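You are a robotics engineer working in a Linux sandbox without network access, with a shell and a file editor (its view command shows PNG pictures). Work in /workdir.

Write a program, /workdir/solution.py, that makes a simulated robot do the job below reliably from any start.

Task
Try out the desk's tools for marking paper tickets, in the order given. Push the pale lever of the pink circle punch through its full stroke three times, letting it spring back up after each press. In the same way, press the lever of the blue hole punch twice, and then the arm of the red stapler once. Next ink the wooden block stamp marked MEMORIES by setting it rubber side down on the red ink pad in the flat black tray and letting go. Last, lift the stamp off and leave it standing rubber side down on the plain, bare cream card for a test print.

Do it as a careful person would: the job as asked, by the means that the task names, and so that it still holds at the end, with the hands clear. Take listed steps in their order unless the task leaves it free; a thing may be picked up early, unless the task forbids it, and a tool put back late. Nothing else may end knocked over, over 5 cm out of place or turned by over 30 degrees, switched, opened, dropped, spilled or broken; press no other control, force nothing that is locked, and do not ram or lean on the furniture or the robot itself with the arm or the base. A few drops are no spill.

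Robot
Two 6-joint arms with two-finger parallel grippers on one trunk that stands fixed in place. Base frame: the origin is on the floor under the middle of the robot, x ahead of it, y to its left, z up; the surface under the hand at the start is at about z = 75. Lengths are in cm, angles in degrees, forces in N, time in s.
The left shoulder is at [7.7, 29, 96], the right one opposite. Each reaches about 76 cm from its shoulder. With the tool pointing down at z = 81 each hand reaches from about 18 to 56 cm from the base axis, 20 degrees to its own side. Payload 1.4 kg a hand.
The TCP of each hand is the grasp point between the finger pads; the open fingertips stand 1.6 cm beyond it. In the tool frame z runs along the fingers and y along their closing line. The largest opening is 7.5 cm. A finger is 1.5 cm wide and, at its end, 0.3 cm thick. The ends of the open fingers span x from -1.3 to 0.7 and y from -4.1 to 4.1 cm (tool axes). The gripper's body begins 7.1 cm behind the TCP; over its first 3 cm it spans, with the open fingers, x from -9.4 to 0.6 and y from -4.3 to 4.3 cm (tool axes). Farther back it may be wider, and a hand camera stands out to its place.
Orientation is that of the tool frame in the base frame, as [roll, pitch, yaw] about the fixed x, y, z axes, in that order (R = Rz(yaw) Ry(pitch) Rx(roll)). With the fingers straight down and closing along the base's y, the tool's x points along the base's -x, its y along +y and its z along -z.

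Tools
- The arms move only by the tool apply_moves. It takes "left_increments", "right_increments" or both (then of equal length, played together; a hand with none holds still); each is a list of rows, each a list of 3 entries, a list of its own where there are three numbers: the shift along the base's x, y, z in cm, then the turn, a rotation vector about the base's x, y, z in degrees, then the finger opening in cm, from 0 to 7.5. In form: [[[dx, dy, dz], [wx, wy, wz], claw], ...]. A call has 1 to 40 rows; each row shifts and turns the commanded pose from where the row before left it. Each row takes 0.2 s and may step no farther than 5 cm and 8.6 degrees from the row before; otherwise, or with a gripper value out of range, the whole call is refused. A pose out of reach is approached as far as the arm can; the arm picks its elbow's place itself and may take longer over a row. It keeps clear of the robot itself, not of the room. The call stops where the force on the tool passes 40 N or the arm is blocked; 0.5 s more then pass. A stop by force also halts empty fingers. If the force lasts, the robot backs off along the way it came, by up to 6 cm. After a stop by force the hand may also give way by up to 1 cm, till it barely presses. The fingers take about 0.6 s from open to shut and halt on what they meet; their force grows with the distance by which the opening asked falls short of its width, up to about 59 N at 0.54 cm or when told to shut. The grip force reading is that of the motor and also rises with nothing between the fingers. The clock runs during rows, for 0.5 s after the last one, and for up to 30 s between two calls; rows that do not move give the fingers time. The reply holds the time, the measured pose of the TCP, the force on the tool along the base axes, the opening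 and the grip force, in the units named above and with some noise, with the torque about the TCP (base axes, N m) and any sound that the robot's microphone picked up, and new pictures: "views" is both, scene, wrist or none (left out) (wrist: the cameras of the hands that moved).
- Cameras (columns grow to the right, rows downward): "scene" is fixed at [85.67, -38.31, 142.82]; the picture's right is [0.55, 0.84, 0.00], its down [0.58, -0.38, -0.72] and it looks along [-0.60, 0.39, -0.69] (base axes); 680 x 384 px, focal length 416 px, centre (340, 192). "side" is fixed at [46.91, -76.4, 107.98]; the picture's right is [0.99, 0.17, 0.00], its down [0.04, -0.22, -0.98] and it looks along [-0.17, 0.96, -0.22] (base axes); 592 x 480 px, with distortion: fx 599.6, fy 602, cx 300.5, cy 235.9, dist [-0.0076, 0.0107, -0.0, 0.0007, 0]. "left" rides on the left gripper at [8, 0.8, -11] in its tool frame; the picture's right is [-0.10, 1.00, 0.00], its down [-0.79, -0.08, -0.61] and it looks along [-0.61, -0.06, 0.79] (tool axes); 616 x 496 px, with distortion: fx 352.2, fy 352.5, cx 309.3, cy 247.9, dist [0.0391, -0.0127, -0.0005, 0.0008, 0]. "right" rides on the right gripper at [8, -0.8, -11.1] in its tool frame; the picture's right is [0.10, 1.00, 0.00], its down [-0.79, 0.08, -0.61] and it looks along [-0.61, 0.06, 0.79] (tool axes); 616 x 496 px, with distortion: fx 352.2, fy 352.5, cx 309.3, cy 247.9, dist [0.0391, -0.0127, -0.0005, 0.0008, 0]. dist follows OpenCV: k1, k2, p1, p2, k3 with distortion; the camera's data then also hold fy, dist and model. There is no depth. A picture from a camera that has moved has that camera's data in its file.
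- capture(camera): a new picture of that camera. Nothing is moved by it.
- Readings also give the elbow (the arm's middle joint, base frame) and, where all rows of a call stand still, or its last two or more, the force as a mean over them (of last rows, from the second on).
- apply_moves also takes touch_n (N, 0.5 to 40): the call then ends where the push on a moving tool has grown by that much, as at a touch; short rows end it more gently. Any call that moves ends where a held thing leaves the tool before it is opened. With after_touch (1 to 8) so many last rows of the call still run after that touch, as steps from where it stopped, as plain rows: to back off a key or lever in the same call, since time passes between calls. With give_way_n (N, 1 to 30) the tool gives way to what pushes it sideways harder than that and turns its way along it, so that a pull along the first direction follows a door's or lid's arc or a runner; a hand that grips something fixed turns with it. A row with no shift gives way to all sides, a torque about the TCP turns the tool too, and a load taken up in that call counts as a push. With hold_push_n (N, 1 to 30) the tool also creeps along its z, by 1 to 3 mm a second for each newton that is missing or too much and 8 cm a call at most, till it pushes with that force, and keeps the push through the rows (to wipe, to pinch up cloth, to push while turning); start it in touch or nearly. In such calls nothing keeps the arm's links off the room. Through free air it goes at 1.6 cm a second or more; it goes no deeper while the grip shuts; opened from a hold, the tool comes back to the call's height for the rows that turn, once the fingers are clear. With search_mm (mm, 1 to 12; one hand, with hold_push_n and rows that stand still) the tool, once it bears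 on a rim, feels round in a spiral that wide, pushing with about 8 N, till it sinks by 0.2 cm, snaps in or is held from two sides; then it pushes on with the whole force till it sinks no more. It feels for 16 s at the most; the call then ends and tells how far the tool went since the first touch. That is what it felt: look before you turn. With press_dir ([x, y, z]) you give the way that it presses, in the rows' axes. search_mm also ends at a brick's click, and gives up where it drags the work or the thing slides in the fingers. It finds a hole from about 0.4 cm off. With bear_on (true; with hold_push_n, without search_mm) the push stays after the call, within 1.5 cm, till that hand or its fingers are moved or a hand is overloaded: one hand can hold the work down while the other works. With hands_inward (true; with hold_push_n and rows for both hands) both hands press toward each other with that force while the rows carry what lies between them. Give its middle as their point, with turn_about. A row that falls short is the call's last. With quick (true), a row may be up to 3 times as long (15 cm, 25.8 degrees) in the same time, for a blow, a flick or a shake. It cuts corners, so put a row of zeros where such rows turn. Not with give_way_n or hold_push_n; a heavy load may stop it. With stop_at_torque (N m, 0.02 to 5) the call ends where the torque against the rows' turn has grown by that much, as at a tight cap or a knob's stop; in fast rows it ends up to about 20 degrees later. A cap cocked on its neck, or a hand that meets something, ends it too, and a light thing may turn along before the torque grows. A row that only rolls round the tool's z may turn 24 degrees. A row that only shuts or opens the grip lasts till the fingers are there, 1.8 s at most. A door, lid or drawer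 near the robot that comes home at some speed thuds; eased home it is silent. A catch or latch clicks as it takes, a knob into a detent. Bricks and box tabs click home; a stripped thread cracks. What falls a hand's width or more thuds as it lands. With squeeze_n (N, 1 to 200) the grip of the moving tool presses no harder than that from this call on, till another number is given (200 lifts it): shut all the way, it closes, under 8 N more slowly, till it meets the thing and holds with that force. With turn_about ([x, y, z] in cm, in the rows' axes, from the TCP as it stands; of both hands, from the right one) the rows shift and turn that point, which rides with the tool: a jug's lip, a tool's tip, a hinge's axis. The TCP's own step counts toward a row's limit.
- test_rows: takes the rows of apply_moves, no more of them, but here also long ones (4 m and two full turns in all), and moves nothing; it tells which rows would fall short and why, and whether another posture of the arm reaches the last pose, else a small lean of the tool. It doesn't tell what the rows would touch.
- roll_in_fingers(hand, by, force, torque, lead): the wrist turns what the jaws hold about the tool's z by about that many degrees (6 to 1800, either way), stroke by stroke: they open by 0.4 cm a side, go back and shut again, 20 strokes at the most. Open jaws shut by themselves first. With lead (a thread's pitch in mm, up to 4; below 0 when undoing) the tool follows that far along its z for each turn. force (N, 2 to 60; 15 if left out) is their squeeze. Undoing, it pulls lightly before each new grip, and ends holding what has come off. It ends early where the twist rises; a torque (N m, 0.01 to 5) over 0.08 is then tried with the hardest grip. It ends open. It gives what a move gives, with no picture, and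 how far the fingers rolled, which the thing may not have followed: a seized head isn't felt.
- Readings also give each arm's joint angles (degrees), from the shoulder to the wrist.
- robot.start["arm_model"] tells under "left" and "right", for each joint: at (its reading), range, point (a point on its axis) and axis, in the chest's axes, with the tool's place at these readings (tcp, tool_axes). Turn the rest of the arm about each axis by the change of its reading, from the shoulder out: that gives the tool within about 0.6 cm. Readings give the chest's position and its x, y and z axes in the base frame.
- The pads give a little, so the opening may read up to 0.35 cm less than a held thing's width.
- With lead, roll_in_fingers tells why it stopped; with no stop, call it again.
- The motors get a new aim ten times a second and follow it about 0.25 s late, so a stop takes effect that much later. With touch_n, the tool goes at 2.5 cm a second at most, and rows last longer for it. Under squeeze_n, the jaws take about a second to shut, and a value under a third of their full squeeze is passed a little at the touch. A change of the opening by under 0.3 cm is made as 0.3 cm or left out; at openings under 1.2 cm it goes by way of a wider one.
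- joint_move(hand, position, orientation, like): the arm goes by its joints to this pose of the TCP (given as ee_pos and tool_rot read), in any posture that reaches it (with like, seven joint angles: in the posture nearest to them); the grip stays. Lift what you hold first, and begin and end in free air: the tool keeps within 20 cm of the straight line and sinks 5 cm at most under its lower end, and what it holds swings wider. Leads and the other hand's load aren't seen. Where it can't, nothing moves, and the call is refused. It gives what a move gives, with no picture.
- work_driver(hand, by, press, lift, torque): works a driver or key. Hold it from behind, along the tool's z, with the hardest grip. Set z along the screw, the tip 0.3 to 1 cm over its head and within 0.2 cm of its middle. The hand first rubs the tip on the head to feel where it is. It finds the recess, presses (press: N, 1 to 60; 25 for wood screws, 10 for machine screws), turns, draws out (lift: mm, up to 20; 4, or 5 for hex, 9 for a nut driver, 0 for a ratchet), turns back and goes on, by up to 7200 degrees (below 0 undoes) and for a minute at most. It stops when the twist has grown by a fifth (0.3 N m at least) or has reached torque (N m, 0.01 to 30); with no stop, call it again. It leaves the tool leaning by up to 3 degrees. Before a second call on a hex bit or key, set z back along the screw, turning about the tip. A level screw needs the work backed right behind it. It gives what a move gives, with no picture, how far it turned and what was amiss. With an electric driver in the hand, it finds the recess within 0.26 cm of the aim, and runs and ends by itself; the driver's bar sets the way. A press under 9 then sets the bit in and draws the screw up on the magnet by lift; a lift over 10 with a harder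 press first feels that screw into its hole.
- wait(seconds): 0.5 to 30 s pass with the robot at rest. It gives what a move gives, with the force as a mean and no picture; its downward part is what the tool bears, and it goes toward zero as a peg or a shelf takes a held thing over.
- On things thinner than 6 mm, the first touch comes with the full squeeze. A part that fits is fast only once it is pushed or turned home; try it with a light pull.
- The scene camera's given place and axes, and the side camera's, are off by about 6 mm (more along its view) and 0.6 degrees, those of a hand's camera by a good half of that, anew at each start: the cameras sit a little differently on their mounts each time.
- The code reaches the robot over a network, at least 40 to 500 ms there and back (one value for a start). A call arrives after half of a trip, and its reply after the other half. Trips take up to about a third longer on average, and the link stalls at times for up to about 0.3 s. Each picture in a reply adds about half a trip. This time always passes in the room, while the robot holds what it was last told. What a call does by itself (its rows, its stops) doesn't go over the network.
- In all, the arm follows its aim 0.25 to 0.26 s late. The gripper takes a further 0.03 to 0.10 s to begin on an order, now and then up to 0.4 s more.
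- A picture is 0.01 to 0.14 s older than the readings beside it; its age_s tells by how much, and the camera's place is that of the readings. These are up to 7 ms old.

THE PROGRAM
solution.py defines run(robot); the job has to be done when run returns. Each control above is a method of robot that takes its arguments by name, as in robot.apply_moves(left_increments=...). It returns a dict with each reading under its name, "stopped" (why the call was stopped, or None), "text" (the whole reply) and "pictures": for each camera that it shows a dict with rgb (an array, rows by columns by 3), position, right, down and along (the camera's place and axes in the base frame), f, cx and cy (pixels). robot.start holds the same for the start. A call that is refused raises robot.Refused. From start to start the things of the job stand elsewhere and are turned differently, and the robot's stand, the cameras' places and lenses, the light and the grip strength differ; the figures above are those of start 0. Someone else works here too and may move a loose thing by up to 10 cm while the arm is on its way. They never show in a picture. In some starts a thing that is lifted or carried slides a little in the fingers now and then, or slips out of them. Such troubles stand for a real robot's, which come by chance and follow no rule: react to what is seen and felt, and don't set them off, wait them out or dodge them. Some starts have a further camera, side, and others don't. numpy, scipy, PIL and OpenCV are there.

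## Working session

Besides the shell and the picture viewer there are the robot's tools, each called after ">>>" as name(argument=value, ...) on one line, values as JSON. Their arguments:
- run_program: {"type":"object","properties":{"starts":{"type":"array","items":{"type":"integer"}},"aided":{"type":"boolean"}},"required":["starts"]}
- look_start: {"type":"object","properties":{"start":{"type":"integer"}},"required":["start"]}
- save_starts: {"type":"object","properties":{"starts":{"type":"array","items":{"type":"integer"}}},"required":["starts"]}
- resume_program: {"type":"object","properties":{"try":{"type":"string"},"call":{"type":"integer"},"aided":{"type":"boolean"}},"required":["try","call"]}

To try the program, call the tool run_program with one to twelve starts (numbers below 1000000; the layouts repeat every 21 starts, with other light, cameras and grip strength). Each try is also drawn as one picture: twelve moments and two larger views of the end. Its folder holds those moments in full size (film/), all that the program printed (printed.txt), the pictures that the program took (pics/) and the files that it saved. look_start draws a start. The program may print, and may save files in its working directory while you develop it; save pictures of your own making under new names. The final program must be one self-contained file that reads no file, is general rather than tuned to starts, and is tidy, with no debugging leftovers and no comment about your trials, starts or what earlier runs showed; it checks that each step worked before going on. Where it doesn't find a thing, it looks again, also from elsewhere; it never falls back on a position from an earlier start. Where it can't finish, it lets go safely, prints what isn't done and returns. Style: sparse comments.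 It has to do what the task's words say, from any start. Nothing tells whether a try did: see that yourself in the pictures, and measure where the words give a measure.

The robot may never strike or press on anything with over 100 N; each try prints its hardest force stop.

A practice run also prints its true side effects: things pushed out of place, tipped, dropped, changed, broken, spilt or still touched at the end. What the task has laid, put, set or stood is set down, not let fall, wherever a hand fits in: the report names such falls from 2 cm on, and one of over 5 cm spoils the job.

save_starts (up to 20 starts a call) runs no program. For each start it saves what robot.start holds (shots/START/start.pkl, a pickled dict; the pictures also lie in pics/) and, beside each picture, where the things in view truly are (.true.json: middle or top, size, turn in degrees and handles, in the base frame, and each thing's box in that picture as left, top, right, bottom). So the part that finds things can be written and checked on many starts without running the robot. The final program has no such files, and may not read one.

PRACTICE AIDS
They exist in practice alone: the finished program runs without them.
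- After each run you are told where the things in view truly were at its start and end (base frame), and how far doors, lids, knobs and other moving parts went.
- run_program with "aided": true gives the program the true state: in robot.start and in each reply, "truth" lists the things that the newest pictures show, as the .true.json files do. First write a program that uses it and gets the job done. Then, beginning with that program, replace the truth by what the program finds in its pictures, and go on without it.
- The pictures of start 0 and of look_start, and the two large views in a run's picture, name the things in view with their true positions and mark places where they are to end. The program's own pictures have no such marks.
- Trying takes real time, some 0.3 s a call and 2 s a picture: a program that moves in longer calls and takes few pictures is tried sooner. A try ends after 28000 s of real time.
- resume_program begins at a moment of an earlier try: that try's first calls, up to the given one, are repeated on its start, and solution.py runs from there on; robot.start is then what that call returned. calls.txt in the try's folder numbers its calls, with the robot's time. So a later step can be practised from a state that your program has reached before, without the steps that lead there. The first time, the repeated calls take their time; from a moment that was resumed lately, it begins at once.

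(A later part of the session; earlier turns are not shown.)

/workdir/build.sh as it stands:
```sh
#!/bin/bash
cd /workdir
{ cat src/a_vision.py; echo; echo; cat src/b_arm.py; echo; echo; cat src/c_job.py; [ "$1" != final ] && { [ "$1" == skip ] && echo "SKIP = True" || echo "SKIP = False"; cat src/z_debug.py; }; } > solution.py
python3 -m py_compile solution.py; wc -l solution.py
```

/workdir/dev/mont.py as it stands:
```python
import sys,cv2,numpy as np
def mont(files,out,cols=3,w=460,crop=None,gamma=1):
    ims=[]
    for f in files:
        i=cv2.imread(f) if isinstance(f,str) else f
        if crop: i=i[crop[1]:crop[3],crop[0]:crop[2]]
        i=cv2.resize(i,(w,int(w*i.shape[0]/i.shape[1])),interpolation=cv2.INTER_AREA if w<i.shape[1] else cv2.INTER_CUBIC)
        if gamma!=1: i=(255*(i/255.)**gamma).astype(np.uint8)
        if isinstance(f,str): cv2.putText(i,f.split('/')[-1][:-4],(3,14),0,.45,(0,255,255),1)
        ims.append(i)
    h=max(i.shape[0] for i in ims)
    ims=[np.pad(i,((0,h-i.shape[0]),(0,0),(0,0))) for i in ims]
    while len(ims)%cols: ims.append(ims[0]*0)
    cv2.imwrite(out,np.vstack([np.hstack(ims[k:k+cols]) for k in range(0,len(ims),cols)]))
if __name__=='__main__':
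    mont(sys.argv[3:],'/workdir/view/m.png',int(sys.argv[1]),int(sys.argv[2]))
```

```bash
cd /workdir && cat src/a_vision.py
```

```text
"""Tries out the desk's punches and stapler, then inks the stamp and stands it on the card.

The fixed cameras tell roughly where things are. Before each touch the hand's camera fits a
model of the thing to its picture, which tells where the hand truly is beside it.
Lengths are in cm and forces in N; a pose is a place and a matrix of axes in the base frame.
"""
import itertools

import cv2
import numpy as np
from scipy.spatial.transform import Rotation

DESK = 75.0
UP = np.array([0.0, 0.0, 1.0])
WIDE = 7.5


class Stuck(Exception):
    """The job cannot go on."""


class Mishap(Stuck):
    """Something went wrong that another attempt may put right."""


# Geometry

def turn(rotvec):
    return Rotation.from_rotvec(rotvec).as_matrix()


def rotvec_of(matrix):
    return Rotation.from_matrix(matrix).as_rotvec()


def yawed(degrees):
    return turn(np.multiply.outer(np.radians(degrees), UP))


def pointing(heading, tilt):
    """Tool axes with the fingers leaning from straight down toward a heading, closing level."""
    lean = turn(np.multiply.outer(np.radians(tilt), [0.0, -1.0, 0.0]))
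    return yawed(heading) @ lean @ np.diag([-1.0, 1.0, -1.0])


def heading_of(vector):
    return np.degrees(np.arctan2(vector[..., 1], vector[..., 0]))


def leaning(axes):
    """The heading and tilt of tool axes."""
    return heading_of(axes[:, 1]) - 90, np.degrees(np.arctan2(-axes[2, 0], -axes[2, 2]))


def angle_between(axes, other):
    return np.degrees(np.linalg.norm(rotvec_of(axes @ other.T)))


def wrapped(degrees, period=360):
    return (degrees + period / 2) % period - period / 2


def ramp(x, zero, one):
    return np.clip((x - zero) / (one - zero), 0, 1)


def combinations(*choices):
    return np.array(list(itertools.product(*choices)), float).T


def mirrored(*points):
    return np.unique([(x, side * y, z) for x, y, z in points for side in (-1.0, 1.0)], axis=0)


def block(x0, x1, half, z0, z1, cut=0.0):
    """A box that is symmetric in y, with its upright edges cut off."""
    plan = [(x0, half - cut), (x0 + cut, half), (x1 - cut, half), (x1, half - cut)]
    return mirrored(*[(x, y, z) for x, y in plan for z in (z0, z1)])


# Models

class Shape:
    """Convex parts from the bottom up, each with its colour (None where it may look any way).

    patch is the middle, length and width of what shows of the main colour from above.
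    """

    def __init__(self, name, colour, patch, parts, period=360):
        self.name, self.colour, self.patch, self.parts, self.period = name, colour, patch, parts, period
        self.boxes = [(points.min(0), points.max(0)) for _, points in parts]
        self.points = np.vstack([points for _, points in parts])

    def topped(self, colour, points):
        return Shape(self.name, self.colour, self.patch, [*self.parts, (colour, points)], self.period)


# The levers' free ends lie toward +x.
CIRCLE_PUNCH = Shape("circle punch", "pink", ((0.5, 0, 1.2), 14.0, 8.4), [
    ("pink", block(-7.33, 7.3, 4.15, 0, 1.15)),
    (None, block(-7.35, 1.2, 2.7, 1.2, 2.9)),
    (None, block(-5.3, 0.2, 1.6, 2.9, 5.0)),
    ("pink", block(-7.3, -5.3, 2.65, 3.0, 5.0)),
    ("pale", mirrored((-7.1, 1.8, 4.9), (-6.9, 1.8, 3.9), (3.45, 1.8, 7.4), (3.55, 1.8, 6.6))),
])
HOLE_PUNCH = Shape("hole punch", "blue", ((0.3, 0, 5.5), 9.0, 10.8), [
    ("dark", block(-5.15, 5.23, 5.7, 0, 1.6, 0.6)),
    ("blue", block(-4.3, -0.3, 5.05, 1.6, 3.65, 0.25)),
    ("blue", mirrored((-3.1, 5.4, 3.8), (0.3, 5.3, 6.15), (0, 2.5, 6.4), (0.55, 5.3, 5.3))),
    ("blue", mirrored((0.3, 5.3, 6.15), (0, 2.5, 6.4), (0.55, 5.3, 5.3), (4.55, 5.45, 6.8),
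                      (4.85, 2.5, 6.7), (4.3, 2.5, 7.2))),
])
STAPLER = Shape("stapler", "red", ((0, 0, 4.7), 14.0, 3.8), [
    ("dark", block(-7.45, 7.43, 1.9, 0, 0.6, 0.8)),
    (None, block(3.2, 6.6, 1.2, 0.6, 0.8)),
    (None, block(-6.8, -3.8, 1.3, 0.6, 2.8)),
    ("red", mirrored((-7.15, 1.7, 3.15), (-6.95, 1.25, 4.1), (0.7, 1.85, 4.9), (0.7, 0.9, 5.7),
                     (6.8, 0.7, 4.55), (6.3, 1.35, 5.6), (5.85, 1.7, 4.7))),
])
INK_PAD = Shape("ink pad", "red", ((0, 0, 1.55), 7.7, 4.9), [
    ("dark", block(-4.45, 4.45, 3.1, 0, 1.2, 0.3)),
    ("red", block(-3.82, 3.82, 2.4, 1.2, 1.6)),
], 180)
STAMP = Shape("stamp", "wood", ((0, 0, 1.7), 6.3, 3.6), [
    (None, block(-2.7, 2.7, 1.2, 0, 0.3)),
    ("wood", np.vstack([block(-3.0, 3.0, 1.5, 0.35, 2.15, 0.2), block(-2.75, 2.75, 1.25, 2.4, 2.4)])),
], 180)
GLARING_STAMP = STAMP.topped("pale", block(-2.85, 2.85, 1.35, 2.35, 2.35))
CARD = Shape("card", "cream", ((0, 0, 0), 10.5, 7.4), [("cream", block(-5.25, 5.25, 3.7, 0, 0))], 180)
THINGS = (CIRCLE_PUNCH, HOLE_PUNCH, STAPLER, INK_PAD, STAMP, CARD)

# Cuts through a finger in tool axes: z, how far it reaches toward -x, and its thickness.
FINGER = [(1.55, -0.3, 0.33), (0.2, -1.5, 0.56), (-1.0, -2.35, 0.8), (-4.3, -4.4, 2.17), (-6.0, -7.5, 2.65)]


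def hand_shape(opening):
    parts = []
    for side in (-1, 1):
        cuts = [[(x, side * (opening / 2 + y), z) for x, y in ((0.5, 0), (0.5, thick), (far, 0), (far, 0.2))]
                for z, far, thick in FINGER]
        parts += [("dark", np.vstack(cuts[:3])), ("dark", np.vstack(cuts[2:4])), (None, np.vstack(cuts[3:]))]
    parts.append((None, block(-9.4, 0.7, max(opening / 2 + 2.6, 4.6), -10.0, -5.7)))
    return Shape("hand", "dark", None, parts)


# Vision

EXACT = (1e-5, 1e-3)


def sample(image, uv):
    uv = np.asarray(uv, np.float32)
    return cv2.remap(image, uv[..., 0], uv[..., 1], cv2.INTER_LINEAR, borderValue=0)


def camera_pose(picture):
    axes = np.array([picture["right"], picture["down"], picture["along"]], float).T
    return np.array(picture["position"], float), Rotation.from_matrix(axes).as_matrix()


class View:
    """A picture whose camera may truly be turned about a pivot and shifted: its error."""

    def __init__(self, picture, pose=None, pivot=None, doubt=EXACT):
        self.rgb = np.asarray(picture["rgb"])
        self.size = np.array(self.rgb.shape[1::-1])
        self.place, self.axes = pose or camera_pose(picture)
        self.pivot = self.place if pivot is None else pivot
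        self.doubt = np.repeat(doubt, 3)
        self.focal = np.array([picture["f"], picture.get("fy", picture["f"])])
        self.centre = np.array([picture["cx"], picture["cy"]])
        self.radial = np.array(picture.get("dist", (0, 0)), float)[:2]
        self.free = np.ones(self.rgb.shape[:2], np.uint8)
        self.colours = None

    def project(self, points, error=None):
        if error is not None:
            points = (points - self.pivot - error[3:]) @ turn(error[:3]) + self.pivot
        local = (points - self.place) @ self.axes
        xy = np.clip(local[..., :2] / np.maximum(local[..., 2:], 0.2), -20, 20)
        r2 = np.minimum((xy ** 2).sum(-1, keepdims=True), 1.5)
        return xy * (1 + self.radial[0] * r2 + self.radial[1] * r2 ** 2) * self.focal + self.centre

    def settle(self, error):
        """Takes an error as known."""
        rotation = turn(error[:3])
        self.place, self.axes = self.pivot + error[3:] + rotation @ (self.place - self.pivot), rotation @ self.axes
        self.doubt = np.repeat(EXACT, 3)

    def scale(self, place):
        return self.focal[0] / np.linalg.norm(place - self.place)

    def hide(self, points, margin=4):
        hull = cv2.convexHull(np.round(self.project(points)).astype(np.int32))
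        cv2.fillConvexPoly(self.free, hull, 0)
        cv2.polylines(self.free, [hull], True, 0, 2 * margin)

    def colour(self, name):
        if self.colours is None:
            self.colours = self._classify(*self._balanced())
        return self.colours[name]

    def _balanced(self):
        """Log colour ratios and log brightness, measured against the white desk."""
        log = np.log(cv2.GaussianBlur(self.rgb.astype(np.float32), (0, 0), 0.8) + 4)
        chroma, light = log[..., [0, 2]] - log[..., [1]], log.max(-1)
        desk = combinations(np.arange(24, 75, 0.7), np.arange(-45, 55, 0.7), [DESK]).T
        uv = np.round(self.project(desk)).astype(int)
        uv = uv[((uv >= 0) & (uv < self.size)).all(1)]
        uv = uv[self.free[uv[:, 1], uv[:, 0]] > 0]
        if len(uv) < 100:
            uv = np.mgrid[0:self.size[0]:8, 0:self.size[1]:8].reshape(2, -1).T
        c, bright = cv2.blur(chroma, (5, 5))[uv[:, 1], uv[:, 0]], light[uv[:, 1], uv[:, 0]]
        plain = (bright > np.percentile(bright, 75) - 0.5) & (np.abs(c).max(1) < 0.25)
        if plain.sum() > 20:
            c, bright, uv = c[plain], bright[plain], uv[plain]
        basis = np.c_[np.ones(len(uv)), uv / self.size - 0.5]
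        cast = np.r_[[np.median(c, 0)], np.zeros((2, 2))]
        for width in (0.04, 0.03, 0.02, 0.02):
            w = np.exp(-((c - basis @ cast) ** 2).sum(1) / (2 * width ** 2)) + 1e-6
            cast = np.linalg.solve(basis.T * w @ basis + np.diag([0, 0.005, 0.005]) * w.sum(), basis.T * w @ c)
        cols, rows = np.meshgrid(*(np.arange(n) / n - 0.5 for n in self.size))
        chroma -= cast[0] + cols[..., None] * cast[1] + rows[..., None] * cast[2]
        return chroma, light - np.median(bright)

    @staticmethod
    def _classify(chroma, light):
        u, v = chroma[..., 0], chroma[..., 1]
        hue, strength = np.degrees(np.arctan2(v, u)), np.hypot(u, v)
        soft = cv2.GaussianBlur(chroma, (0, 0), 1.0)
        tint, off_tint = soft @ np.float32([0.5, -0.87]), np.abs(soft @ np.float32([0.87, 0.5]))
        lit = ramp(light, -1.7, -1.2)

        def band(middle, half, edge, weak, strong):
            return ramp(np.abs(hue - middle), half + edge, half - edge) * ramp(strength, weak, strong) * lit

        colours = {
            "blue": band(122, 35, 10, 0.12, 0.35),
            "red": band(-3, 12, 4, 0.2, 0.55),
            "pink": np.minimum(band(16, 10, 4, 0.15, 0.45) + band(-75, 15, 5, 0.35, 0.7), 1),
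            "wood": band(-58, 19, 6, 0.09, 0.22) * ramp(strength, 0.95, 0.7),
            "cream": ramp(tint, 0.015, 0.075) * ramp(tint, 0.24, 0.16) * ramp(off_tint, 0.07, 0.035)
            * ramp(light, -0.8, -0.5),
            "dark": ramp(light, -0.45, -0.95) * ramp(strength, 0.45, 0.25),
            "pale": ramp(light, -0.95, -0.45) * ramp(strength, 0.3, 0.12),
            "white": ramp(light, -0.8, -0.5) * ramp(np.hypot(tint, off_tint), 0.08, 0.05),
        }
        return {name: share.astype(np.float32) for name, share in colours.items()}


class Thing:
    """A shape at a pose; its origin is the middle of its underside."""

    def __init__(self, shape, place, axes):
        self.shape, self.place, self.axes = shape, np.array(place, float), axes
        self.score, self.error = 0.0, np.zeros(6)

    @property
    def yaw(self):
        return heading_of(self.axes[:, 0])

    def at(self, points):
        return np.asarray(points, float) @ self.axes.T + self.place

    def local(self, points):
        return (points - self.place) @ self.axes

    @property
    def pose(self):
        return self.place, self.axes

    def world(self, place, axes):
        return self.at(place), self.axes @ axes

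    def own(self, place, axes):
        return self.local(place), self.axes.T @ axes

    def nudged(self, x):
        return Thing(self.shape, self.at(x[3:6]), self.axes @ turn(x[:3]))

    def reversed(self):
        return Thing(self.shape, self.place, self.axes @ yawed(180))

    def distance(self, points):
        local = self.local(points)
        beyond = np.array([np.maximum(low - local, local - high) for low, high in self.shape.boxes])
        return (np.linalg.norm(np.maximum(beyond, 0), axis=-1) + np.minimum(beyond.max(-1), 0)).min(0)

    def drawn(self, view, error):
        """The parts' outlines in the picture, and an image that tells which part shows where."""
        label = np.full(view.free.shape, 255, np.uint8)
        outlines = []
        for k, (_, points) in enumerate(self.shape.parts):
            uv = view.project(self.at(points), error).astype(np.float32)
            ring = cv2.convexHull(uv, returnPoints=False)[:, 0]
            cv2.fillConvexPoly(label, np.round(uv[ring] * 8).astype(np.int32), k, shift=3)
            outlines.append((points[ring], uv[ring]))
        return outlines, label


def running(values):
    return np.pad(np.cumsum(values, 1), ((0, 0), (1, 0)))


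def edges(thing, view, error, span):
    """Rows of: a point on the thing's outline, its normal, the edge found there, its contrast."""
    outlines, label = thing.drawn(view, error)
    names = [name for name, _ in thing.shape.parts]
    depth = int(np.clip(0.35 * view.scale(thing.place), 2, 5))
    steps, offsets = np.arange(-span - depth, span + depth) + 0.5, np.arange(-span, span + 1)
    found = [np.zeros((0, 8))]
    for k, (points, uv) in enumerate(outlines):
        if names[k] is None or len(uv) < 3:
            continue
        along = np.roll(uv, -1, 0) - uv
        lengths = np.linalg.norm(along, axis=1) + 1e-3
        run = np.r_[0, np.cumsum(lengths)]
        marks = np.linspace(0, run[-1], int(np.clip(run[-1] / 3, 12, 120)), endpoint=False)
        i = np.searchsorted(run, marks, "right") - 1
        share = ((marks - run[i]) / lengths[i])[:, None]
        body = points[i] * (1 - share) + np.roll(points, -1, 0)[i] * share
        spot = view.project(thing.at(body), error)
        normal = np.c_[along[i, 1], -along[i, 0]] / lengths[i, None]
        shown = ((spot > 4) & (spot < view.size - 5)).all(1)
        body, spot, normal = body[shown], spot[shown], normal[shown]
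        inner, outer = (label[tuple(np.round(spot + s * normal).astype(int).T[::-1])] for s in (-2, 2))
        for other in np.unique(outer[inner == k]):
            beyond = "desk" if other == 255 else names[other]
            if beyond in (None, names[k]) or k < other < 255 or (names[k], beyond) == ("pale", "desk"):
                continue
            pick = (inner == k) & (outer == other)
            line = spot[pick, None] + steps[:, None] * normal[pick, None]
            profile = sample(view.colour(names[k]), line)
            if beyond != "desk":
                profile = (profile - sample(view.colour(beyond), line)) / 2
            total, blind = running(profile), running(sample(view.free, line) == 0)
            drop = (2 * total[:, depth:-depth] - total[:, :-2 * depth] - total[:, 2 * depth:]) / depth
            drop[blind[:, 2 * depth:] > blind[:, :-2 * depth]] = 0
            best = np.argmax(drop * (1 - 0.4 * (offsets / span) ** 2), 1)
            peak = drop[np.arange(len(best)), best]
            near = np.maximum(drop - 0.6 * peak[:, None], 0) * (np.abs(offsets - offsets[best, None]) <= depth)
            shift = near @ offsets / (near.sum(1) + 1e-9)
            rows = np.c_[body[pick], normal[pick], spot[pick] + shift[:, None] * normal[pick], peak]
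            found.append(rows[peak > 0.25])
    return np.vstack(found)


def match(thing, view, error=None):
    """Up to 1, where the thing is in sight, has its colours and stands out from what is round it."""
    outlines, label = thing.drawn(view, error)
    inside = (label < 255).astype(np.uint8)
    x, y, w, h = cv2.boundingRect(inside)
    if w * h < 20:
        return 0.0
    rim = int(np.clip(0.9 * view.scale(thing.place), 4, 16))
    box = np.s_[max(y - rim, 0):y + h + rim, max(x - rim, 0):x + w + rim]
    label, inside, free = label[box], inside[box], view.free[box] > 0
    gap = cv2.distanceTransform(1 - inside, cv2.DIST_L2, 3)
    ring = (gap > 1.5) & (gap <= rim) & free
    sums = {}
    for k, (name, _) in enumerate(thing.shape.parts):
        if name:
            values = view.colour(name)[box][(label == k) & free]
            sums[name] = sums.get(name, 0) + np.array([values.sum(), len(values)])
    main = thing.shape.colour
    if sums[main][1] < 12 or ring.sum() < 12:
        return 0.0
    weights = np.sqrt([count for _, count in sums.values()])
    means = {name: total / max(count, 1) for name, (total, count) in sums.items()}
    agree = min(weights @ list(means.values()) / weights.sum(), means[main] + 0.1)
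    whole = cv2.contourArea(cv2.convexHull(np.vstack([uv for _, uv in outlines])))
    in_sight = min(1.0, (inside * free).sum() / (0.5 * whole))
    return float((agree - view.colour(main)[box][ring].mean()) * in_sight)


# How far a pose may be off: turns about, and shifts along, the thing's own axes.
RESTING = np.array([1e-4, 1e-4, 1.0, 10.0, 10.0, 1e-3])
GRIPPED = np.array([0.03, 0.3, 0.03, 1.5, 0.1, 1.0])
FIXED = np.full(6, 1e-5)


def refine(thing, view, doubt=RESTING, reach=2.0):
    """Fits the thing's pose and the camera's error to the edges in the picture."""
    sigma = np.r_[doubt, view.doubt]
    x = np.zeros(12)
    for cm in np.geomspace(reach, 0.25, 7):
        span = int(np.clip(cm * view.scale(thing.place), 3, 45))
        found = edges(thing.nudged(x), view, x[6:], span)
        if len(found) < 8:
            break

        def miss(y):
            uv = view.project(thing.nudged(y).at(found[:, :3]), y[6:])
            return ((uv - found[:, 5:7]) * found[:, 3:5]).sum(1)

        slope = np.array([(miss(x + d) - miss(x)) * 1e4 for d in np.eye(12) * 1e-4]).T
        noise = max(1.0, span / 3)
        for _ in range(3):
            r = miss(x)
            w = found[:, 7] / (noise ** 2 + r ** 2) * min(1.0, 60 / len(found))
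            x -= np.linalg.solve(np.diag(sigma ** -2) + slope.T * w @ slope, x / sigma ** 2 + slope.T * w @ r)
    fitted = thing.nudged(x)
    fitted.error = x[6:]
    fitted.score = match(fitted, view, fitted.error) - 0.02 * max(0, ((x[6:] / view.doubt) ** 2).sum() - 12)
    return fitted


def track(thing, view, doubt=RESTING, reach=2.0):
    """Fits a thing that is about where it is expected, in each of the ways that it may look."""
    guesses = [thing, thing.reversed()][:thing.shape.period // 180]
    if thing.shape is STAMP:
        guesses.append(Thing(GLARING_STAMP, *thing.pose))
    fit = best_of(refine(guess, view, doubt, reach=reach) for guess in guesses)
    fit.shape = thing.shape
    return fit


def climb(thing, view):
    """Shifts and turns a rough guess in steps for as long as it matches better."""
    thing.score = match(thing, view)
    steps = np.diag([0, 0, 0.15, 1.2, 1.2, 0])[2:5]
    for size in (1, 1, 1, 0.5, 0.5):
        for step in np.vstack([steps, -steps]) * size:
            other = thing.nudged(step)
            other.score = match(other, view)
            thing = max(thing, other, key=lambda t: t.score)
    return thing


def desk_top(view, grid):
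    """Which cells of a plan lie within the outline of the white desk."""
    white = sample(view.colour("white") * view.free, view.project(grid * [1, 1, 0] + DESK * UP)) > 0.5
    white = cv2.morphologyEx(white.astype(np.uint8), cv2.MORPH_OPEN, np.ones((7, 7)))
    if white.any():
        cv2.fillConvexPoly(white, cv2.convexHull(cv2.findNonZero(white)), 1)
    return white > 0


def search(shape, view, level=DESK, ruled_out=()):
    """The best fit of the shape anywhere on the desk in this picture, or None."""
    cell, (middle, length, width) = 0.5, shape.patch
    x, y = np.meshgrid(np.arange(14, 82, cell), np.arange(-52, 60, cell))
    grid = np.dstack([x, y, np.full_like(x, level + middle[2])])
    plan = sample(view.colour(shape.colour) * view.free, view.project(grid))
    dx, dy = np.meshgrid(*[np.arange(-10, 10.1, cell)] * 2)
    response = np.zeros_like(plan)
    for a in np.radians(np.arange(0, 180, 15)):
        out = np.maximum(np.abs(dx * np.cos(a) + dy * np.sin(a)) - length / 2,
                         np.abs(dy * np.cos(a) - dx * np.sin(a)) - width / 2)
        core, ring = out <= 0, (out > 0.7) & (out < 2.5)
        response = np.maximum(response, cv2.filter2D(plan, -1, core / core.sum() - ring / ring.sum()))
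    peaks = (response == cv2.dilate(response, np.ones((11, 11)))) & (response > 0.15) & desk_top(view, grid)
    for place in ruled_out:
        peaks &= np.hypot(x - place[0], y - place[1]) > 4
    guesses = []
    for peak in grid[peaks][np.argsort(-response[peaks])[:6]]:
        turned = [Thing(shape, peak - axes @ middle, axes) for axes in yawed(np.arange(0, shape.period, 15))]
        marks = np.array([match(guess, view) for guess in turned])
        tops = (marks >= np.roll(marks, 1)) & (marks >= np.roll(marks, -1))
        guesses += [(marks[k], turned[k]) for k in np.flatnonzero(tops)]
    climbed = [climb(guess, view) for _, guess in sorted(guesses, key=lambda g: -g[0])[:8]]
    fits = [refine(guess, view) for guess in sorted(climbed, key=lambda t: -t.score)[:3]]
    return best_of(fits + [refine(fit.reversed(), view) for fit in fits[:1] if shape.period == 360])


def best_of(fits):
    return max((fit for fit in fits if fit), key=lambda fit: fit.score, default=None)
```

```bash
cd /workdir && ./build.sh skip && cat dev/lg.sh && ls runs | tail -15
```

```text
1236 solution.py
#!/bin/bash
# lg.sh run_dir [from-pattern]: the log's summary lines from the first grip on
sed -n "/${2:-GRIP}/,\$p" /workdir/runs/$1/log.txt | grep -v "^  #\|^   off" | sed 's/ tries.*//; s/  */ /g; s/\[ /[/g' | cut -c1-${3:-150}
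003_start0
004_start0
005_start7
006_start1
006_start4
007_start4
008_start0
008_start4
009_start0
010_start1
010_start12
010_start15
010_start2
010_start20
010_start6
```

>>> run_program(starts=[2,0])

```text
start 2: the program ran to its end; ended at 161 s after 100 calls; force stops 0; side effects: none; picture: runs/011_start2/film.png
truly, at the start (base frame, cm): punch lever middle [44.5, -5.0, 80.8], turned to -14.0 degrees (shut -14.0, open 0.0); hole punch lever middle [43.0, -22.0, 80.8], turned to -0.0 degrees (shut 0.0, open 16.0); stapler arm middle [42.0, 9.9, 79.1], turned to -0.0 degrees (shut 0.0, open 9.0); rubber stamp middle [27.1, 27.2, 76.2], turned -20.0 degrees; red ink pad middle [46.9, 34.2, 75.8], turned 81.0 degrees; card middle [58.3, -17.5, 75.0], turned 112.0 degrees; stapler middle [42.0, 10.0, 76.6], turned -90.0 degrees; punch ram middle [44.0, -5.0, 78.8], slid to 1.22 (shut -0.1, open 1.4); circle punch middle [42.8, -5.0, 77.5], turned -90.0 degrees; card strip middle [41.2, -7.0, 76.2], turned -90.0 degrees; hole punch middle [44.0, -22.0, 76.9], turned -90.0 degrees; card strip middle [58.0, -36.5, 75.0], turned -93.0 degrees; self-adhesive button middle [62.1, 27.5, 75.4], turned -70.0 degrees; short piece of twine middle [64.1, 28.7, 75.3]; heart sticker middle [65.3, 25.0, 75.2], turned -90.0 degrees
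truly, at the end (base frame, cm): punch lever middle [44.5, -5.0, 80.8], turned to -14.0 degrees (shut -14.0, open 0.0); hole punch lever middle [43.0, -22.0, 80.8], turned to -0.0 degrees (shut 0.0, open 16.0); stapler arm middle [42.0, 9.9, 79.1], turned to -0.0 degrees (shut 0.0, open 9.0); rubber stamp middle [58.6, -18.1, 76.3], turned -98.0 degrees; red ink pad middle [46.8, 34.2, 75.8], turned 80.0 degrees; card middle [58.8, -17.0, 75.0], turned 112.0 degrees; hole punch middle [44.0, -22.0, 76.9], turned -90.0 degrees; card strip middle [41.2, -7.0, 76.2], turned -90.0 degrees; stapler middle [42.0, 10.0, 76.6], turned -90.0 degrees; card strip middle [58.0, -36.5, 75.0], turned -93.0 degrees; punch ram middle [44.0, -5.0, 78.8], slid to 1.22 (shut -0.1, open 1.4); circle punch middle [42.8, -5.0, 77.5], turned -90.0 degrees; self-adhesive button middle [62.1, 27.5, 75.4], turned -70.0 degrees; short piece of twine middle [64.1, 28.7, 75.3]; film strip paper middle [59.3, 53.9, 75.0], its own corners [[56.6, 54.8, 75.0], [57.7, 51.6, 75.0], [62.0, 53.1, 75.0], [61.0, 56.3, 75.0]], 100% lying open; black paper offcut middle [56.6, 58.6, 75.0], its own corners [[52.5, 59.2, 75.0], [55.8, 55.1, 75.0], [60.4, 57.5, 75.0], [57.6, 62.7, 75.0]], 100% lying open
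truly, parts that move: punch lever turns from -14 (shut) to 0 (open) degrees: -14 at the start, -14 to -14 on the way, -14 at the end; hole punch lever turns from 0 (shut) to 16 (open) degrees: -0 at the start, -0 to -0 on the way, -0 at the end; stapler arm turns from 0 (shut) to 9 (open) degrees: -0 at the start, -0 to -0 on the way, -0 at the end; punch ram slides from -1 (shut) to 14 (open) mm: 12.2 at the start, 12.2 to 12.2 on the way, 12.2 at the end

start 0: the program ran to its end; ended at 163 s after 86 calls; force stops 0; side effects: none; picture: runs/011_start0/film.png
truly, at the start (base frame, cm): punch lever middle [44.5, -5.0, 80.8], turned to -14.0 degrees (shut -14.0, open 0.0); hole punch lever middle [43.0, -22.0, 80.8], turned to -0.0 degrees (shut 0.0, open 16.0); stapler arm middle [42.0, 9.9, 79.1], turned to -0.0 degrees (shut 0.0, open 9.0); rubber stamp middle [32.0, 9.4, 76.2], turned 145.0 degrees; red ink pad middle [45.7, 26.4, 75.8], turned -137.0 degrees; card middle [57.5, -10.5, 75.0], turned 89.0 degrees; punch ram middle [44.0, -5.0, 78.8], slid to 1.22 (shut -0.1, open 1.4); card strip middle [41.2, -7.0, 76.2], turned -90.0 degrees; stapler middle [42.0, 10.0, 76.6], turned -90.0 degrees; hole punch middle [44.0, -22.0, 76.9], turned -90.0 degrees; circle punch middle [42.8, -5.0, 77.5], turned -90.0 degrees; self-adhesive button middle [62.1, 27.5, 75.4], turned -70.0 degrees; card strip middle [58.0, -36.5, 75.0], turned -93.0 degrees; self-adhesive button middle [66.5, -18.5, 75.3], turned -40.0 degrees; self-adhesive button middle [67.0, -8.5, 75.3], turned -90.0 degrees; self-adhesive button middle [67.5, -13.5, 75.3], turned -65.0 degrees
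truly, at the end (base frame, cm): punch lever middle [44.5, -5.0, 80.8], turned to -14.0 degrees (shut -14.0, open 0.0); hole punch lever middle [43.0, -22.0, 80.8], turned to -0.0 degrees (shut 0.0, open 16.0); stapler arm middle [42.0, 9.9, 79.1], turned to -0.0 degrees (shut 0.0, open 9.0); rubber stamp middle [57.9, -10.9, 76.3], turned -98.0 degrees; red ink pad middle [45.9, 26.1, 75.8], turned -139.0 degrees; card middle [57.7, -10.4, 75.0], turned 89.0 degrees; hole punch middle [44.0, -22.0, 76.9], turned -90.0 degrees; card strip middle [41.2, -7.0, 76.2], turned -90.0 degrees; stapler middle [42.0, 10.0, 76.6], turned -90.0 degrees; card strip middle [58.0, -36.5, 75.0], turned -93.0 degrees; punch ram middle [44.0, -5.0, 78.8], slid to 1.22 (shut -0.1, open 1.4); circle punch middle [42.8, -5.0, 77.5], turned -90.0 degrees; self-adhesive button middle [62.1, 27.5, 75.4], turned -70.0 degrees; short piece of twine middle [64.1, 28.7, 75.3]; film strip paper middle [59.3, 53.9, 75.0], its own corners [[56.6, 54.8, 75.0], [57.7, 51.6, 75.0], [62.0, 53.1, 75.0], [61.0, 56.3, 75.0]], 100% lying open; black paper offcut middle [56.6, 58.6, 75.0], its own corners [[52.5, 59.2, 75.0], [55.8, 55.1, 75.0], [60.4, 57.5, 75.0], [57.6, 62.7, 75.0]], 100% lying open
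truly, parts that move: punch lever turns from -14 (shut) to 0 (open) degrees: -14 at the start, -14 to -14 on the way, -14 at the end; hole punch lever turns from 0 (shut) to 16 (open) degrees: -0 at the start, -0 to -0 on the way, -0 at the end; stapler arm turns from 0 (shut) to 9 (open) degrees: -0 at the start, -0 to -0 on the way, -0 at the end; punch ram slides from -1 (shut) to 14 (open) mm: 12.2 at the start, 12.2 to 12.2 on the way, 12.2 at the end
```

```bash
cd /workdir && dev/lg.sh 011_start2 SURVEY 220; echo; dev/lg.sh 011_start0 SURVEY 220
```

```text
SURVEY 1.5s circle punch [43.49 -5.45 75. ] -180 0.84; hole punch [44.76 -22.51 75. ] -180 0.86; stapler [42.51 9.7 75. ] 90 0.91; ink pad [47.27 34.06 75. ] 82 0.85; stamp [27.43 26.94 75. ] 161 0.60; card [59.19 -17.84
GRIP 0.1s cost 0.17 left [0. 0. 2.1] head -19 tilt -0 w3
FIT 1 sight stamp 0.96 [26.42 27.72 75. ] yaw 160 err [0.19 -0.88] -0.08
GRIP 0.1s cost 0.17 left [0. 0. 2.1] head -20 tilt -0 w3
FIT 2 sight stamp 0.96 [27.99 26.72 75. ] yaw -20 err [0.15 -1.65] 0.15
FIT 3 hold stamp 0.90 [27.21 26.88 77.82] yaw -20 err [-0. 0.] -0.00
 grip [-0.27 -0. 1.87] head 0 tilt 1
FIT 4 sight ink pad 0.95 [47.53 33.64 75. ] yaw 82 err [1.41 -2.33] 0.09
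FIT 5 sight ink pad 0.94 [47.42 33.7 75. ] yaw 82 err [-1.09 -2.12] -0.13
FIT 6 hold stamp 0.82 [47.36 34.32 80.31] yaw 82 err [0. 0.] -0.00
 grip [-0.28 0.03 1.8 ] head 0 tilt 2
DOWN miss -0.03 head 82 tilt 2 room [7.89] leeway 5.1
FIT 7 sight ink pad 0.87 [47.29 34.37 75. ] yaw 82 err [1.33 0.29] 0.15
FIT 7 sight stamp 0.96 [47.73 34.02 76.6 ] yaw 82 err [-0. 0.] -0.00
GRIP 0.4s cost 1.94 left [-2.1 0. 2.1] head 82 tilt 40 w3
FIT 8 sight ink pad 0.91 [47.07 34.77 75. ] yaw 81 err [-1.86 2.4 ] 0.11
FIT 8 sight stamp 0.98 [47.84 34.33 76.6 ] yaw 81 err [-0. 0.] -0.00
GRIP 0.4s cost 1.75 left [-2.1 0. 2.1] head 81 tilt 40 w3
FIT 9 sight ink pad 0.93 [47.33 33.94 75. ] yaw 81 err [0.35 0.08] 0.20
FIT 9 sight stamp 0.98 [47.87 34.23 76.6 ] yaw 81 err [-0. 0.] -0.00
FIT 10 hold stamp 0.94 [47.11 33.77 78.06] yaw 82 err [0. -0.] 0.00
 grip [-1.99 0.02 2.05] head -0 tilt 52
MEET 0.5s [31. 0. 82.] -90.00000000000001
FIT 11 hold stamp 0.91 [31.08 0.22 82.57] yaw -91 err [-0. 0.] -0.00
 grip [-1.79 0.01 2.02] head 0 tilt 52
FIT 12 sight stamp* 0.93 [31.03 0.02 82.57] yaw -91 err [0.2 -1.82] -1.33
FIT 13 sight stamp* 0.92 [31.07 0.46 82.58] yaw -91 err [0.37 -0.44] 0.10
FIT 14 hold stamp 0.97 [31.11 0.48 81.68] yaw -91 err [0. 0.] 0.00
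 grip [2.8 0. 2.2] head 180 tilt 60
FIT 15 sight card 0.96 [58.38 -17.68 75. ] yaw 113 err [-0.42 -0.27] 1.33
FIT 16 sight card 0.94 [59.43 -17.78 75. ] yaw 113 err [0.36 -0.28] -0.03
FIT 17 hold stamp* 0.92 [59.01 -18.16 78.27] yaw -97 err [-0. -0.] -0.00
 grip [2.54 -0. 2.31] head 180 tilt 55
DOWN miss 1.00 head 83 tilt 52 room [2.48] leeway 2.5
FIT 18 sight card 0.75 [59.7 -17.36 75. ] yaw 113 err [0.02 0.17] -0.03
FIT 18 sight stamp 0.76 [58.97 -18.78 75. ] yaw -97 err [0. -0.] 0.00

SURVEY 2.3s circle punch [41.53 -5.41 75. ] 179 0.86; hole punch [42.63 -22.84 75. ] 179 0.94; stapler [40.56 9.72 75. ] 90 0.93; ink pad [44.57 26.05 75. ] 43 0.81; stamp [30.29 9.2 75. ] 145 0.92; card [56.43 -11.3 75.
GRIP 0.2s cost 0.21 left [0. 0. 2.1] head -35 tilt 15 w3
FIT 1 sight stamp 0.96 [32.12 9.44 75. ] yaw 144 err [0.63 -0.98] 0.20
GRIP 0.2s cost 0.20 left [0. 0. 2.1] head -36 tilt 15 w3
FIT 2 sight stamp 0.97 [30.36 9.21 75. ] yaw -36 err [0.05 -0.24] -0.05
FIT 3 hold stamp 0.85 [29.77 9.49 77.14] yaw -36 err [-0. 0.] -0.00
 grip [-0.3 0. 1.94] head 0 tilt 16
FIT 4 sight ink pad 0.95 [44.08 26.56 75. ] yaw 42 err [1.04 -1.88] 0.24
FIT 5 sight ink pad 0.95 [44.58 25.99 75. ] yaw 42 err [1.03 -1.55] 0.17
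FIT 6 hold stamp* 0.96 [44.74 26.08 80.35] yaw 42 err [0. 0.] 0.00
 grip [-0.47 0.02 2.22] head -0 tilt 24
DOWN miss 0.04 head 41 tilt 24 room [5.06] leeway 10.1
FIT 7 sight ink pad 0.90 [44.63 25.86 75. ] yaw 41 err [-1.47 0.77] -0.03
FIT 7 sight stamp 0.82 [44.9 26.23 76.6 ] yaw 41 err [-0. 0.] -0.00
GRIP 0.9s cost 0.79 right [-1.5 0. 2.1] head 41 tilt 50 w3
FIT 8 sight ink pad 0.72 [45.84 27.43 75. ] yaw 43 err [-0.35 1.46] -0.50
FIT 8 sight stamp* 0.94 [45.27 26.36 76.6 ] yaw 40 err [0. -0.] 0.00
GRIP 0.2s cost 1.82 right [-2.1 0. 2.1] head 40 tilt 50 w3
FIT 9 sight ink pad 0.83 [44.57 25.88 75. ] yaw 42 err [1.07 -0.3 ] -0.20
FIT 9 sight stamp* 0.88 [45.63 26.52 76.6 ] yaw 35 err [0. -0.] -0.00
FIT 10 hold stamp 0.92 [44.62 25.25 79.81] yaw 34 err [-0. -0.] -0.00
 grip [-1.87 -0.04 1.77] head 0 tilt 51
FIT 11 sight card 0.98 [56.3 -11.66 75. ] yaw 90 err [-0.54 1.3 ] 0.42
FIT 12 sight card 0.97 [56.35 -11.08 75. ] yaw 90 err [-0.09 -0.04] -0.07
FIT 13 hold stamp 0.96 [56.73 -11.41 78.63] yaw 82 err [-0. -0.] -0.00
 grip [-1.87 -0.03 1.75] head 0 tilt 49
DOWN miss -0.04 head 83 tilt 50 room [1.39] leeway 5.9
FIT 14 sight card 0.89 [56.68 -11.36 75. ] yaw 90 err [0.03 0.37] -0.09
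FIT 14 sight stamp 0.86 [56.68 -11.53 75. ] yaw 83 err [0. -0.] -0.00
```

View /workdir/runs/011_start2/film.png

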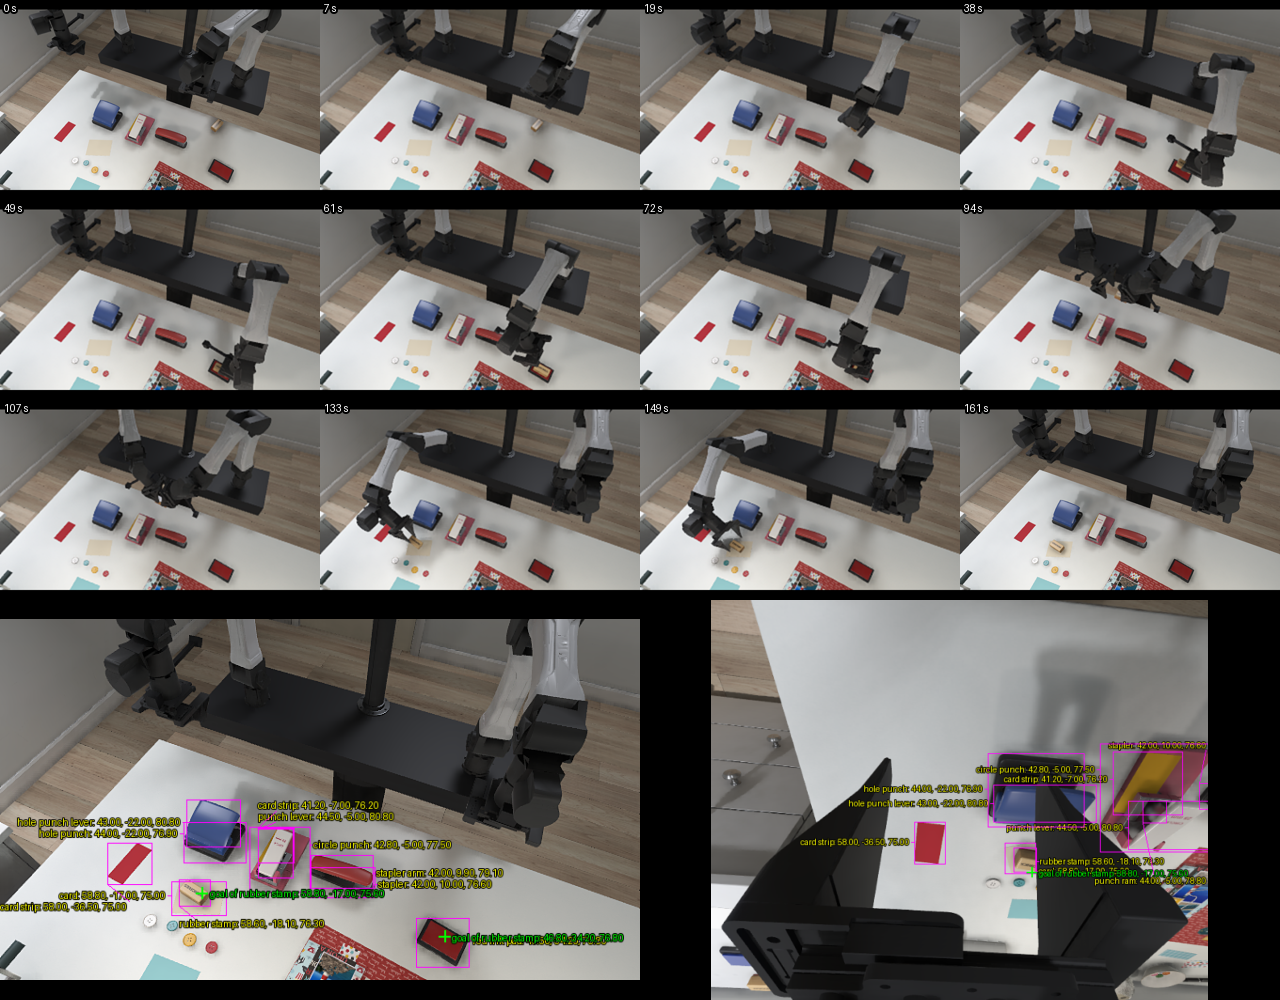

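```bash
cd /workdir && sed -n '/FIT 9 sight stamp/,$p' runs/011_start2/log.txt | sed 's/  */ /g; s/\[ /[/g' | cut -c1-200; cd dev && python3 mont.py 4 400 ../runs/011_start2/fit{09,10,11,12,13,14,17,18}.jpg
```

```text
FIT 9 sight stamp 0.98 [47.87 34.23 76.6 ] yaw 81 err [-0. 0.] -0.00
 off [0.2 -0.7 0.49] [0.48 -4.21 0.03] change 0.30079602886377976
 #50 t71 steer<pick<stand_stamp l 3 [0.22 -0.36 -1.24] p [47.52, 33.04, 80.63] F [-1.0, -0.1, 1.0] w 7.48 
 #51 t72 steer<pick<stand_stamp l 5 [-0.17 -0.19 -2.42] p [47.36, 32.89, 78.23] F [1.2, 0.5, 1.8] w 7.48 
 #52 t74 set_fingers<close_on<pick l 4 [0. 0. 0.] p [47.3, 32.87, 78.09] F [-1.85, 0.4, 1.58] w 2.9 
 #53 t76 steer<rise<pick l 4 [0. 0. 3.] p [46.73, 32.95, 79.98] F [0.5, -0.1, -2.5] w 2.9 
 #55 t0 capture<view<check_hold left p None F None w None 
FIT 10 hold stamp 0.94 [47.11 33.77 78.06] yaw 82 err [0. -0.] 0.00
 grip [-1.99 0.02 2.05] head -0 tilt 52
MEET 0.5s [31. 0. 82.] -90.00000000000001
 #56 t83 travel<hand_over<stand_stamp r 24 [2.7 27.8 0. ] p [30.67, -6.97, 98.1] F [3.0, 1.1, 1.9] w 7.5 
 #57 t86 steer<travel<hand_over r 9 [0.33 0.12 -9.05] p [31.14, -6.51, 89.43] F [-0.2, 0.3, 1.1] w 7.5 
 #58 t94 travel<hand_over<stand_stamp l 38 [-15.92 -30.26 8.07] p [31.27, 2.66, 88.29] F [6.0, -1.9, -1.9] w 2.9 
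 #59 t96 steer<travel<hand_over l 5 [-0.45 0.03 -4.73] p [30.87, 2.65, 84.15] F [-0.1, 0.6, 1.9] w 2.9 
 #61 t0 capture<view<check_hold left p None F None w None 
FIT 11 hold stamp 0.91 [31.08 0.22 82.57] yaw -91 err [-0. 0.] -0.00
 grip [-1.79 0.01 2.02] head 0 tilt 52
 #63 t0 capture<view<sight right p None F None w None 
FIT 12 sight stamp* 0.93 [31.03 0.02 82.57] yaw -91 err [0.2 -1.82] -1.33
 off [0.07 0.23 -1.33] [0.2 -1.82 -0.04] change 1.4056611443790805
 #64 t101 steer<hand_over<stand_stamp r 5 [-0.24 2.02 -1.01] p [30.92, -4.49, 88.48] F [0.4, -1.2, 1.9] w 7.5 
 #66 t0 capture<view<sight right p None F None w None 
FIT 13 sight stamp* 0.92 [31.07 0.46 82.58] yaw -91 err [0.37 -0.44] 0.10
 off [0.07 -0.01 -1.23] [0.57 -2.26 -0.05] change 0.26073654387094886
 #67 t104 steer<hand_over<stand_stamp r 7 [0.01 2.77 -2.61] p [30.62, -1.97, 85.4] F [-2.2, -1.8, -0.8] w 7.5 
 #68 t106 steer<hand_over<stand_stamp r 2 [0.3 0.25 0.46] p [30.9, -1.78, 85.65] F [-2.0, -1.7, -0.7] w 7.5 
 #69 t107 set_fingers<close_on<hand_over r 4 [0. 0. 0.] p [30.93, -1.75, 85.7] F [-1.1, -0.94, -0.06] w 2.94 
 #70 t109 set_fingers<hand_over<stand_stamp l 4 [0. 0. 0.] p [30.86, 2.57, 84.11] F [1.31, 0.16, 0.91] w 7.5 
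 #71 t111 steer<hand_over<stand_stamp l 6 [-0.05 4.65 3.79] p [30.52, 7.26, 87.33] F [0.6, -1.9, -1.4] w 7.5 
 #73 t0 capture<view<check_hold right p None F None w None 
FIT 14 hold stamp 0.97 [31.11 0.48 81.68] yaw -91 err [0. 0.] 0.00
 grip [2.8 0. 2.2] head 180 tilt 60
 #74 t119 travel<park<look_from_afar l 30 [-2.71 27.94 10.18] p [28.19, 34.91, 98.11] F [-1.1, -1.1, 0.2] w 7.5 
 #75 t124 travel<look_from_afar<put r 20 [24. -27.57 4.5 ] p [55.06, -29.19, 90.56] F [-1.9, 0.9, 0.2] w 2.9 
 #76 t126 steer<travel<look_from_afar r 7 [-0.11 -0.08 -6.01] p [55.18, -29.14, 84.97] F [0.1, -0.5, 1.2] w 2.9 
 #78 t0 capture<view<sight right p None F None w None 
FIT 15 sight card 0.96 [58.38 -17.68 75. ] yaw 113 err [-0.42 -0.27] 1.33
 off [0.89 -0.17 0.1 ] [0.15 -2.53 -0.06] change 1.5175424748487132
 #79 t130 travel<close_in<put r 8 [2.77 8.7 0. ] p [57.64, -20.97, 84.55] F [3.3, -0.6, 0.0] w 2.9 
 #80 t132 steer<travel<close_in r 5 [0.32 0.52 -3.95] p [58.09, -20.3, 80.69] F [-3.9, 0.0, 0.3] w 2.9 
 #82 t0 capture<view<sight right p None F None w None 
FIT 16 sight card 0.94 [59.43 -17.78 75. ] yaw 113 err [0.36 -0.28] -0.03
 off [0.65 -0.23 0.07] [0.51 -2.81 -0.07] change 0.2647533952679081
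 #84 t0 capture<view<check_hold right p None F None w None 
FIT 17 hold stamp* 0.92 [59.01 -18.16 78.27] yaw -97 err [-0. -0.] -0.00
 grip [2.54 -0. 2.31] head 180 tilt 55
 #85 t136 steer<put<stand_stamp r 3 [0.15 0.16 -1.94] p [58.49, -19.93, 79.1] F [-5.7, 0.5, 1.1] w 2.9 
 #86 t137 steer<put<stand_stamp r 2 [-0.25 -0.2 0. ] p [58.03, -20.04, 78.74] F [-7.5, 0.2, 0.4] w 2.9 
 #87 t138 lower<lower<set_down r 3 [0. 0. -0.4] p [57.98, -20.05, 78.51] F [-7.86, 0.76, 1.62] w 2.9 
 #88 t140 lower<lower<set_down r 3 [0. 0. -0.4] p [58.0, -20.07, 78.49] F [-6.17, 0.41, 2.88] w 2.9 
 #89 t141 lower<lower<set_down r 3 [0. 0. -0.4] p [58.18, -20.04, 78.47] F [-1.66, -0.26, 2.7] w 2.9 
 #90 t142 lower<lower<set_down r 3 [0. 0. -0.4] p [58.31, -19.97, 78.41] F [0.23, -1.05, 4.09] w 2.9 
 #91 t143 lower<lower<set_down r 3 [0. 0. -0.4] p [58.4, -19.87, 78.36] F [-6.19, 0.08, 4.64] w 2.9 
 #92 t145 lower<lower<set_down r 3 [0. 0. -0.4] p [58.49, -19.79, 78.27] F [1.46, -0.95, 5.0] w 2.9 
 #93 t146 lower<lower<set_down r 3 [0. 0. -0.4] p [58.55, -19.76, 78.23] F [-8.79, 0.19, 6.34] w 2.9 
 #94 t147 lower<lower<set_down r 3 [0. 0. 0.4] p [58.56, -19.76, 78.24] F [-6.89, 0.16, 4.04] w 2.9 
DOWN miss 1.00 head 83 tilt 52 room [2.48] leeway 2.5
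 #95 t150 set_fingers<let_go<put r 4 [0. 0. 0.] p [58.03, -20.12, 76.4] F [-5.48, 0.23, 2.2] w 7.46 
 #96 t151 steer<rise<let_go r 6 [0. 0. 5.] p [57.59, -20.07, 80.16] F [2.9, 0.5, -2.1] w 7.46 
 #97 t153 steer<rise<let_go r 3 [0.44 -0.05 1.24] p [58.11, -20.15, 81.37] F [-5.6, 1.0, -1.4] w 7.46 
 #99 t0 capture<view<sight right p None F None w None 
FIT 18 sight card 0.75 [59.7 -17.36 75. ] yaw 113 err [0.02 0.17] -0.03
FIT 18 sight stamp 0.76 [58.97 -18.78 75. ] yaw -97 err [0. -0.] 0.00
 off [0.13 -0.71 0.04] [0.53 -2.64 -0.06] change 0.7688772535467651
 #100 t160 travel<park r 28 [-30.23 -13.68 16.54] p [28.49, -33.5, 98.67] F [2.3, -0.1, 1.0] w 7.46 
```

View /workdir/view/m.png

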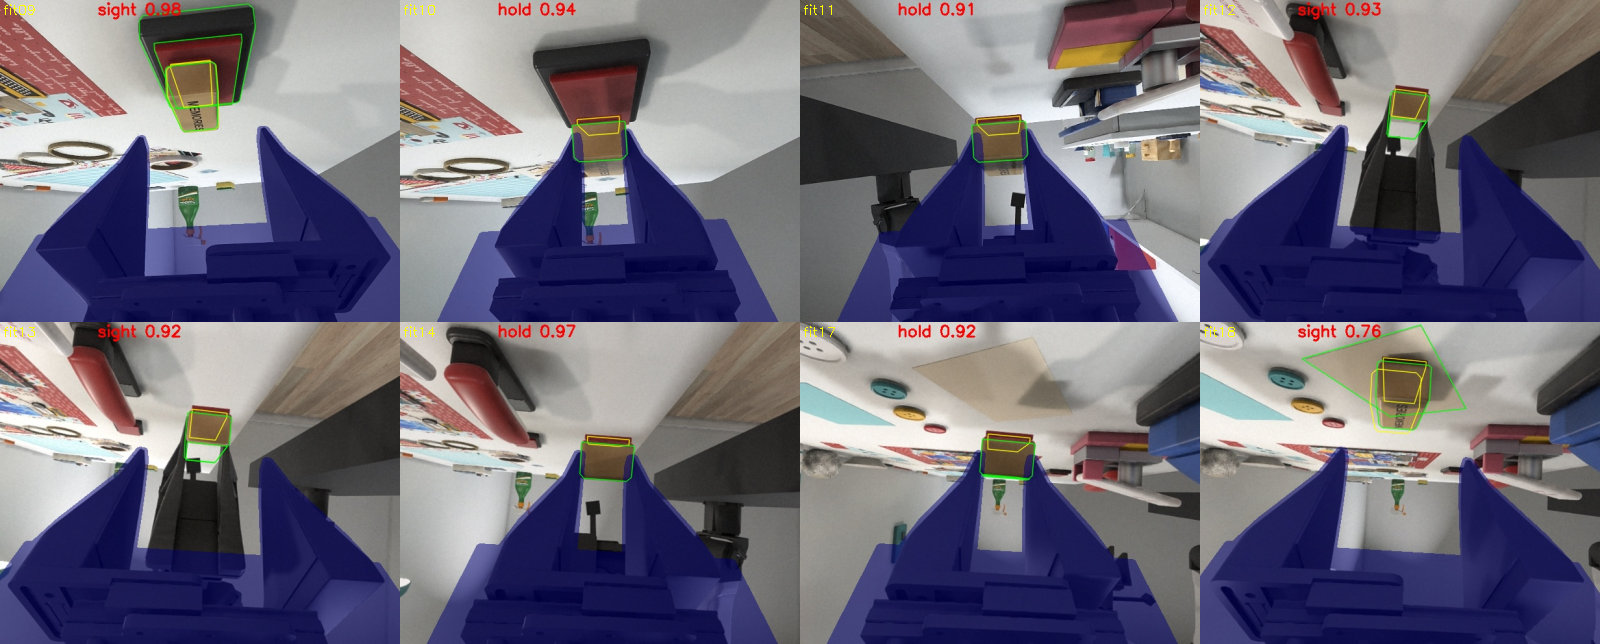

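```bash
cd /workdir && cat > dev/zoom.py <<'E'
import sys, pickle, cv2, numpy as np
x0,y0,w,h,s=map(int,sys.argv[1:6]); rows=[[],[]]
for f in sys.argv[6:]:
    raw=cv2.imdecode(pickle.load(open(f.replace('.jpg','.pkl'),'rb'))[0],1)[:,:,::-1]
    ov=cv2.imread(f)
    for r,im in zip(rows,(raw,ov)):
        r.append(cv2.resize(np.ascontiguousarray(im[y0:y0+h,x0:x0+w]),None,fx=s/10,fy=s/10,interpolation=cv2.INTER_CUBIC))
cv2.imwrite('/workdir/view/z.png',np.vstack([np.hstack(r) for r in rows]))
E
python3 dev/zoom.py 240 110 150 190 17 runs/011_start2/fit{10,11,13,14,17}.jpg
```

```text
(no output)
```

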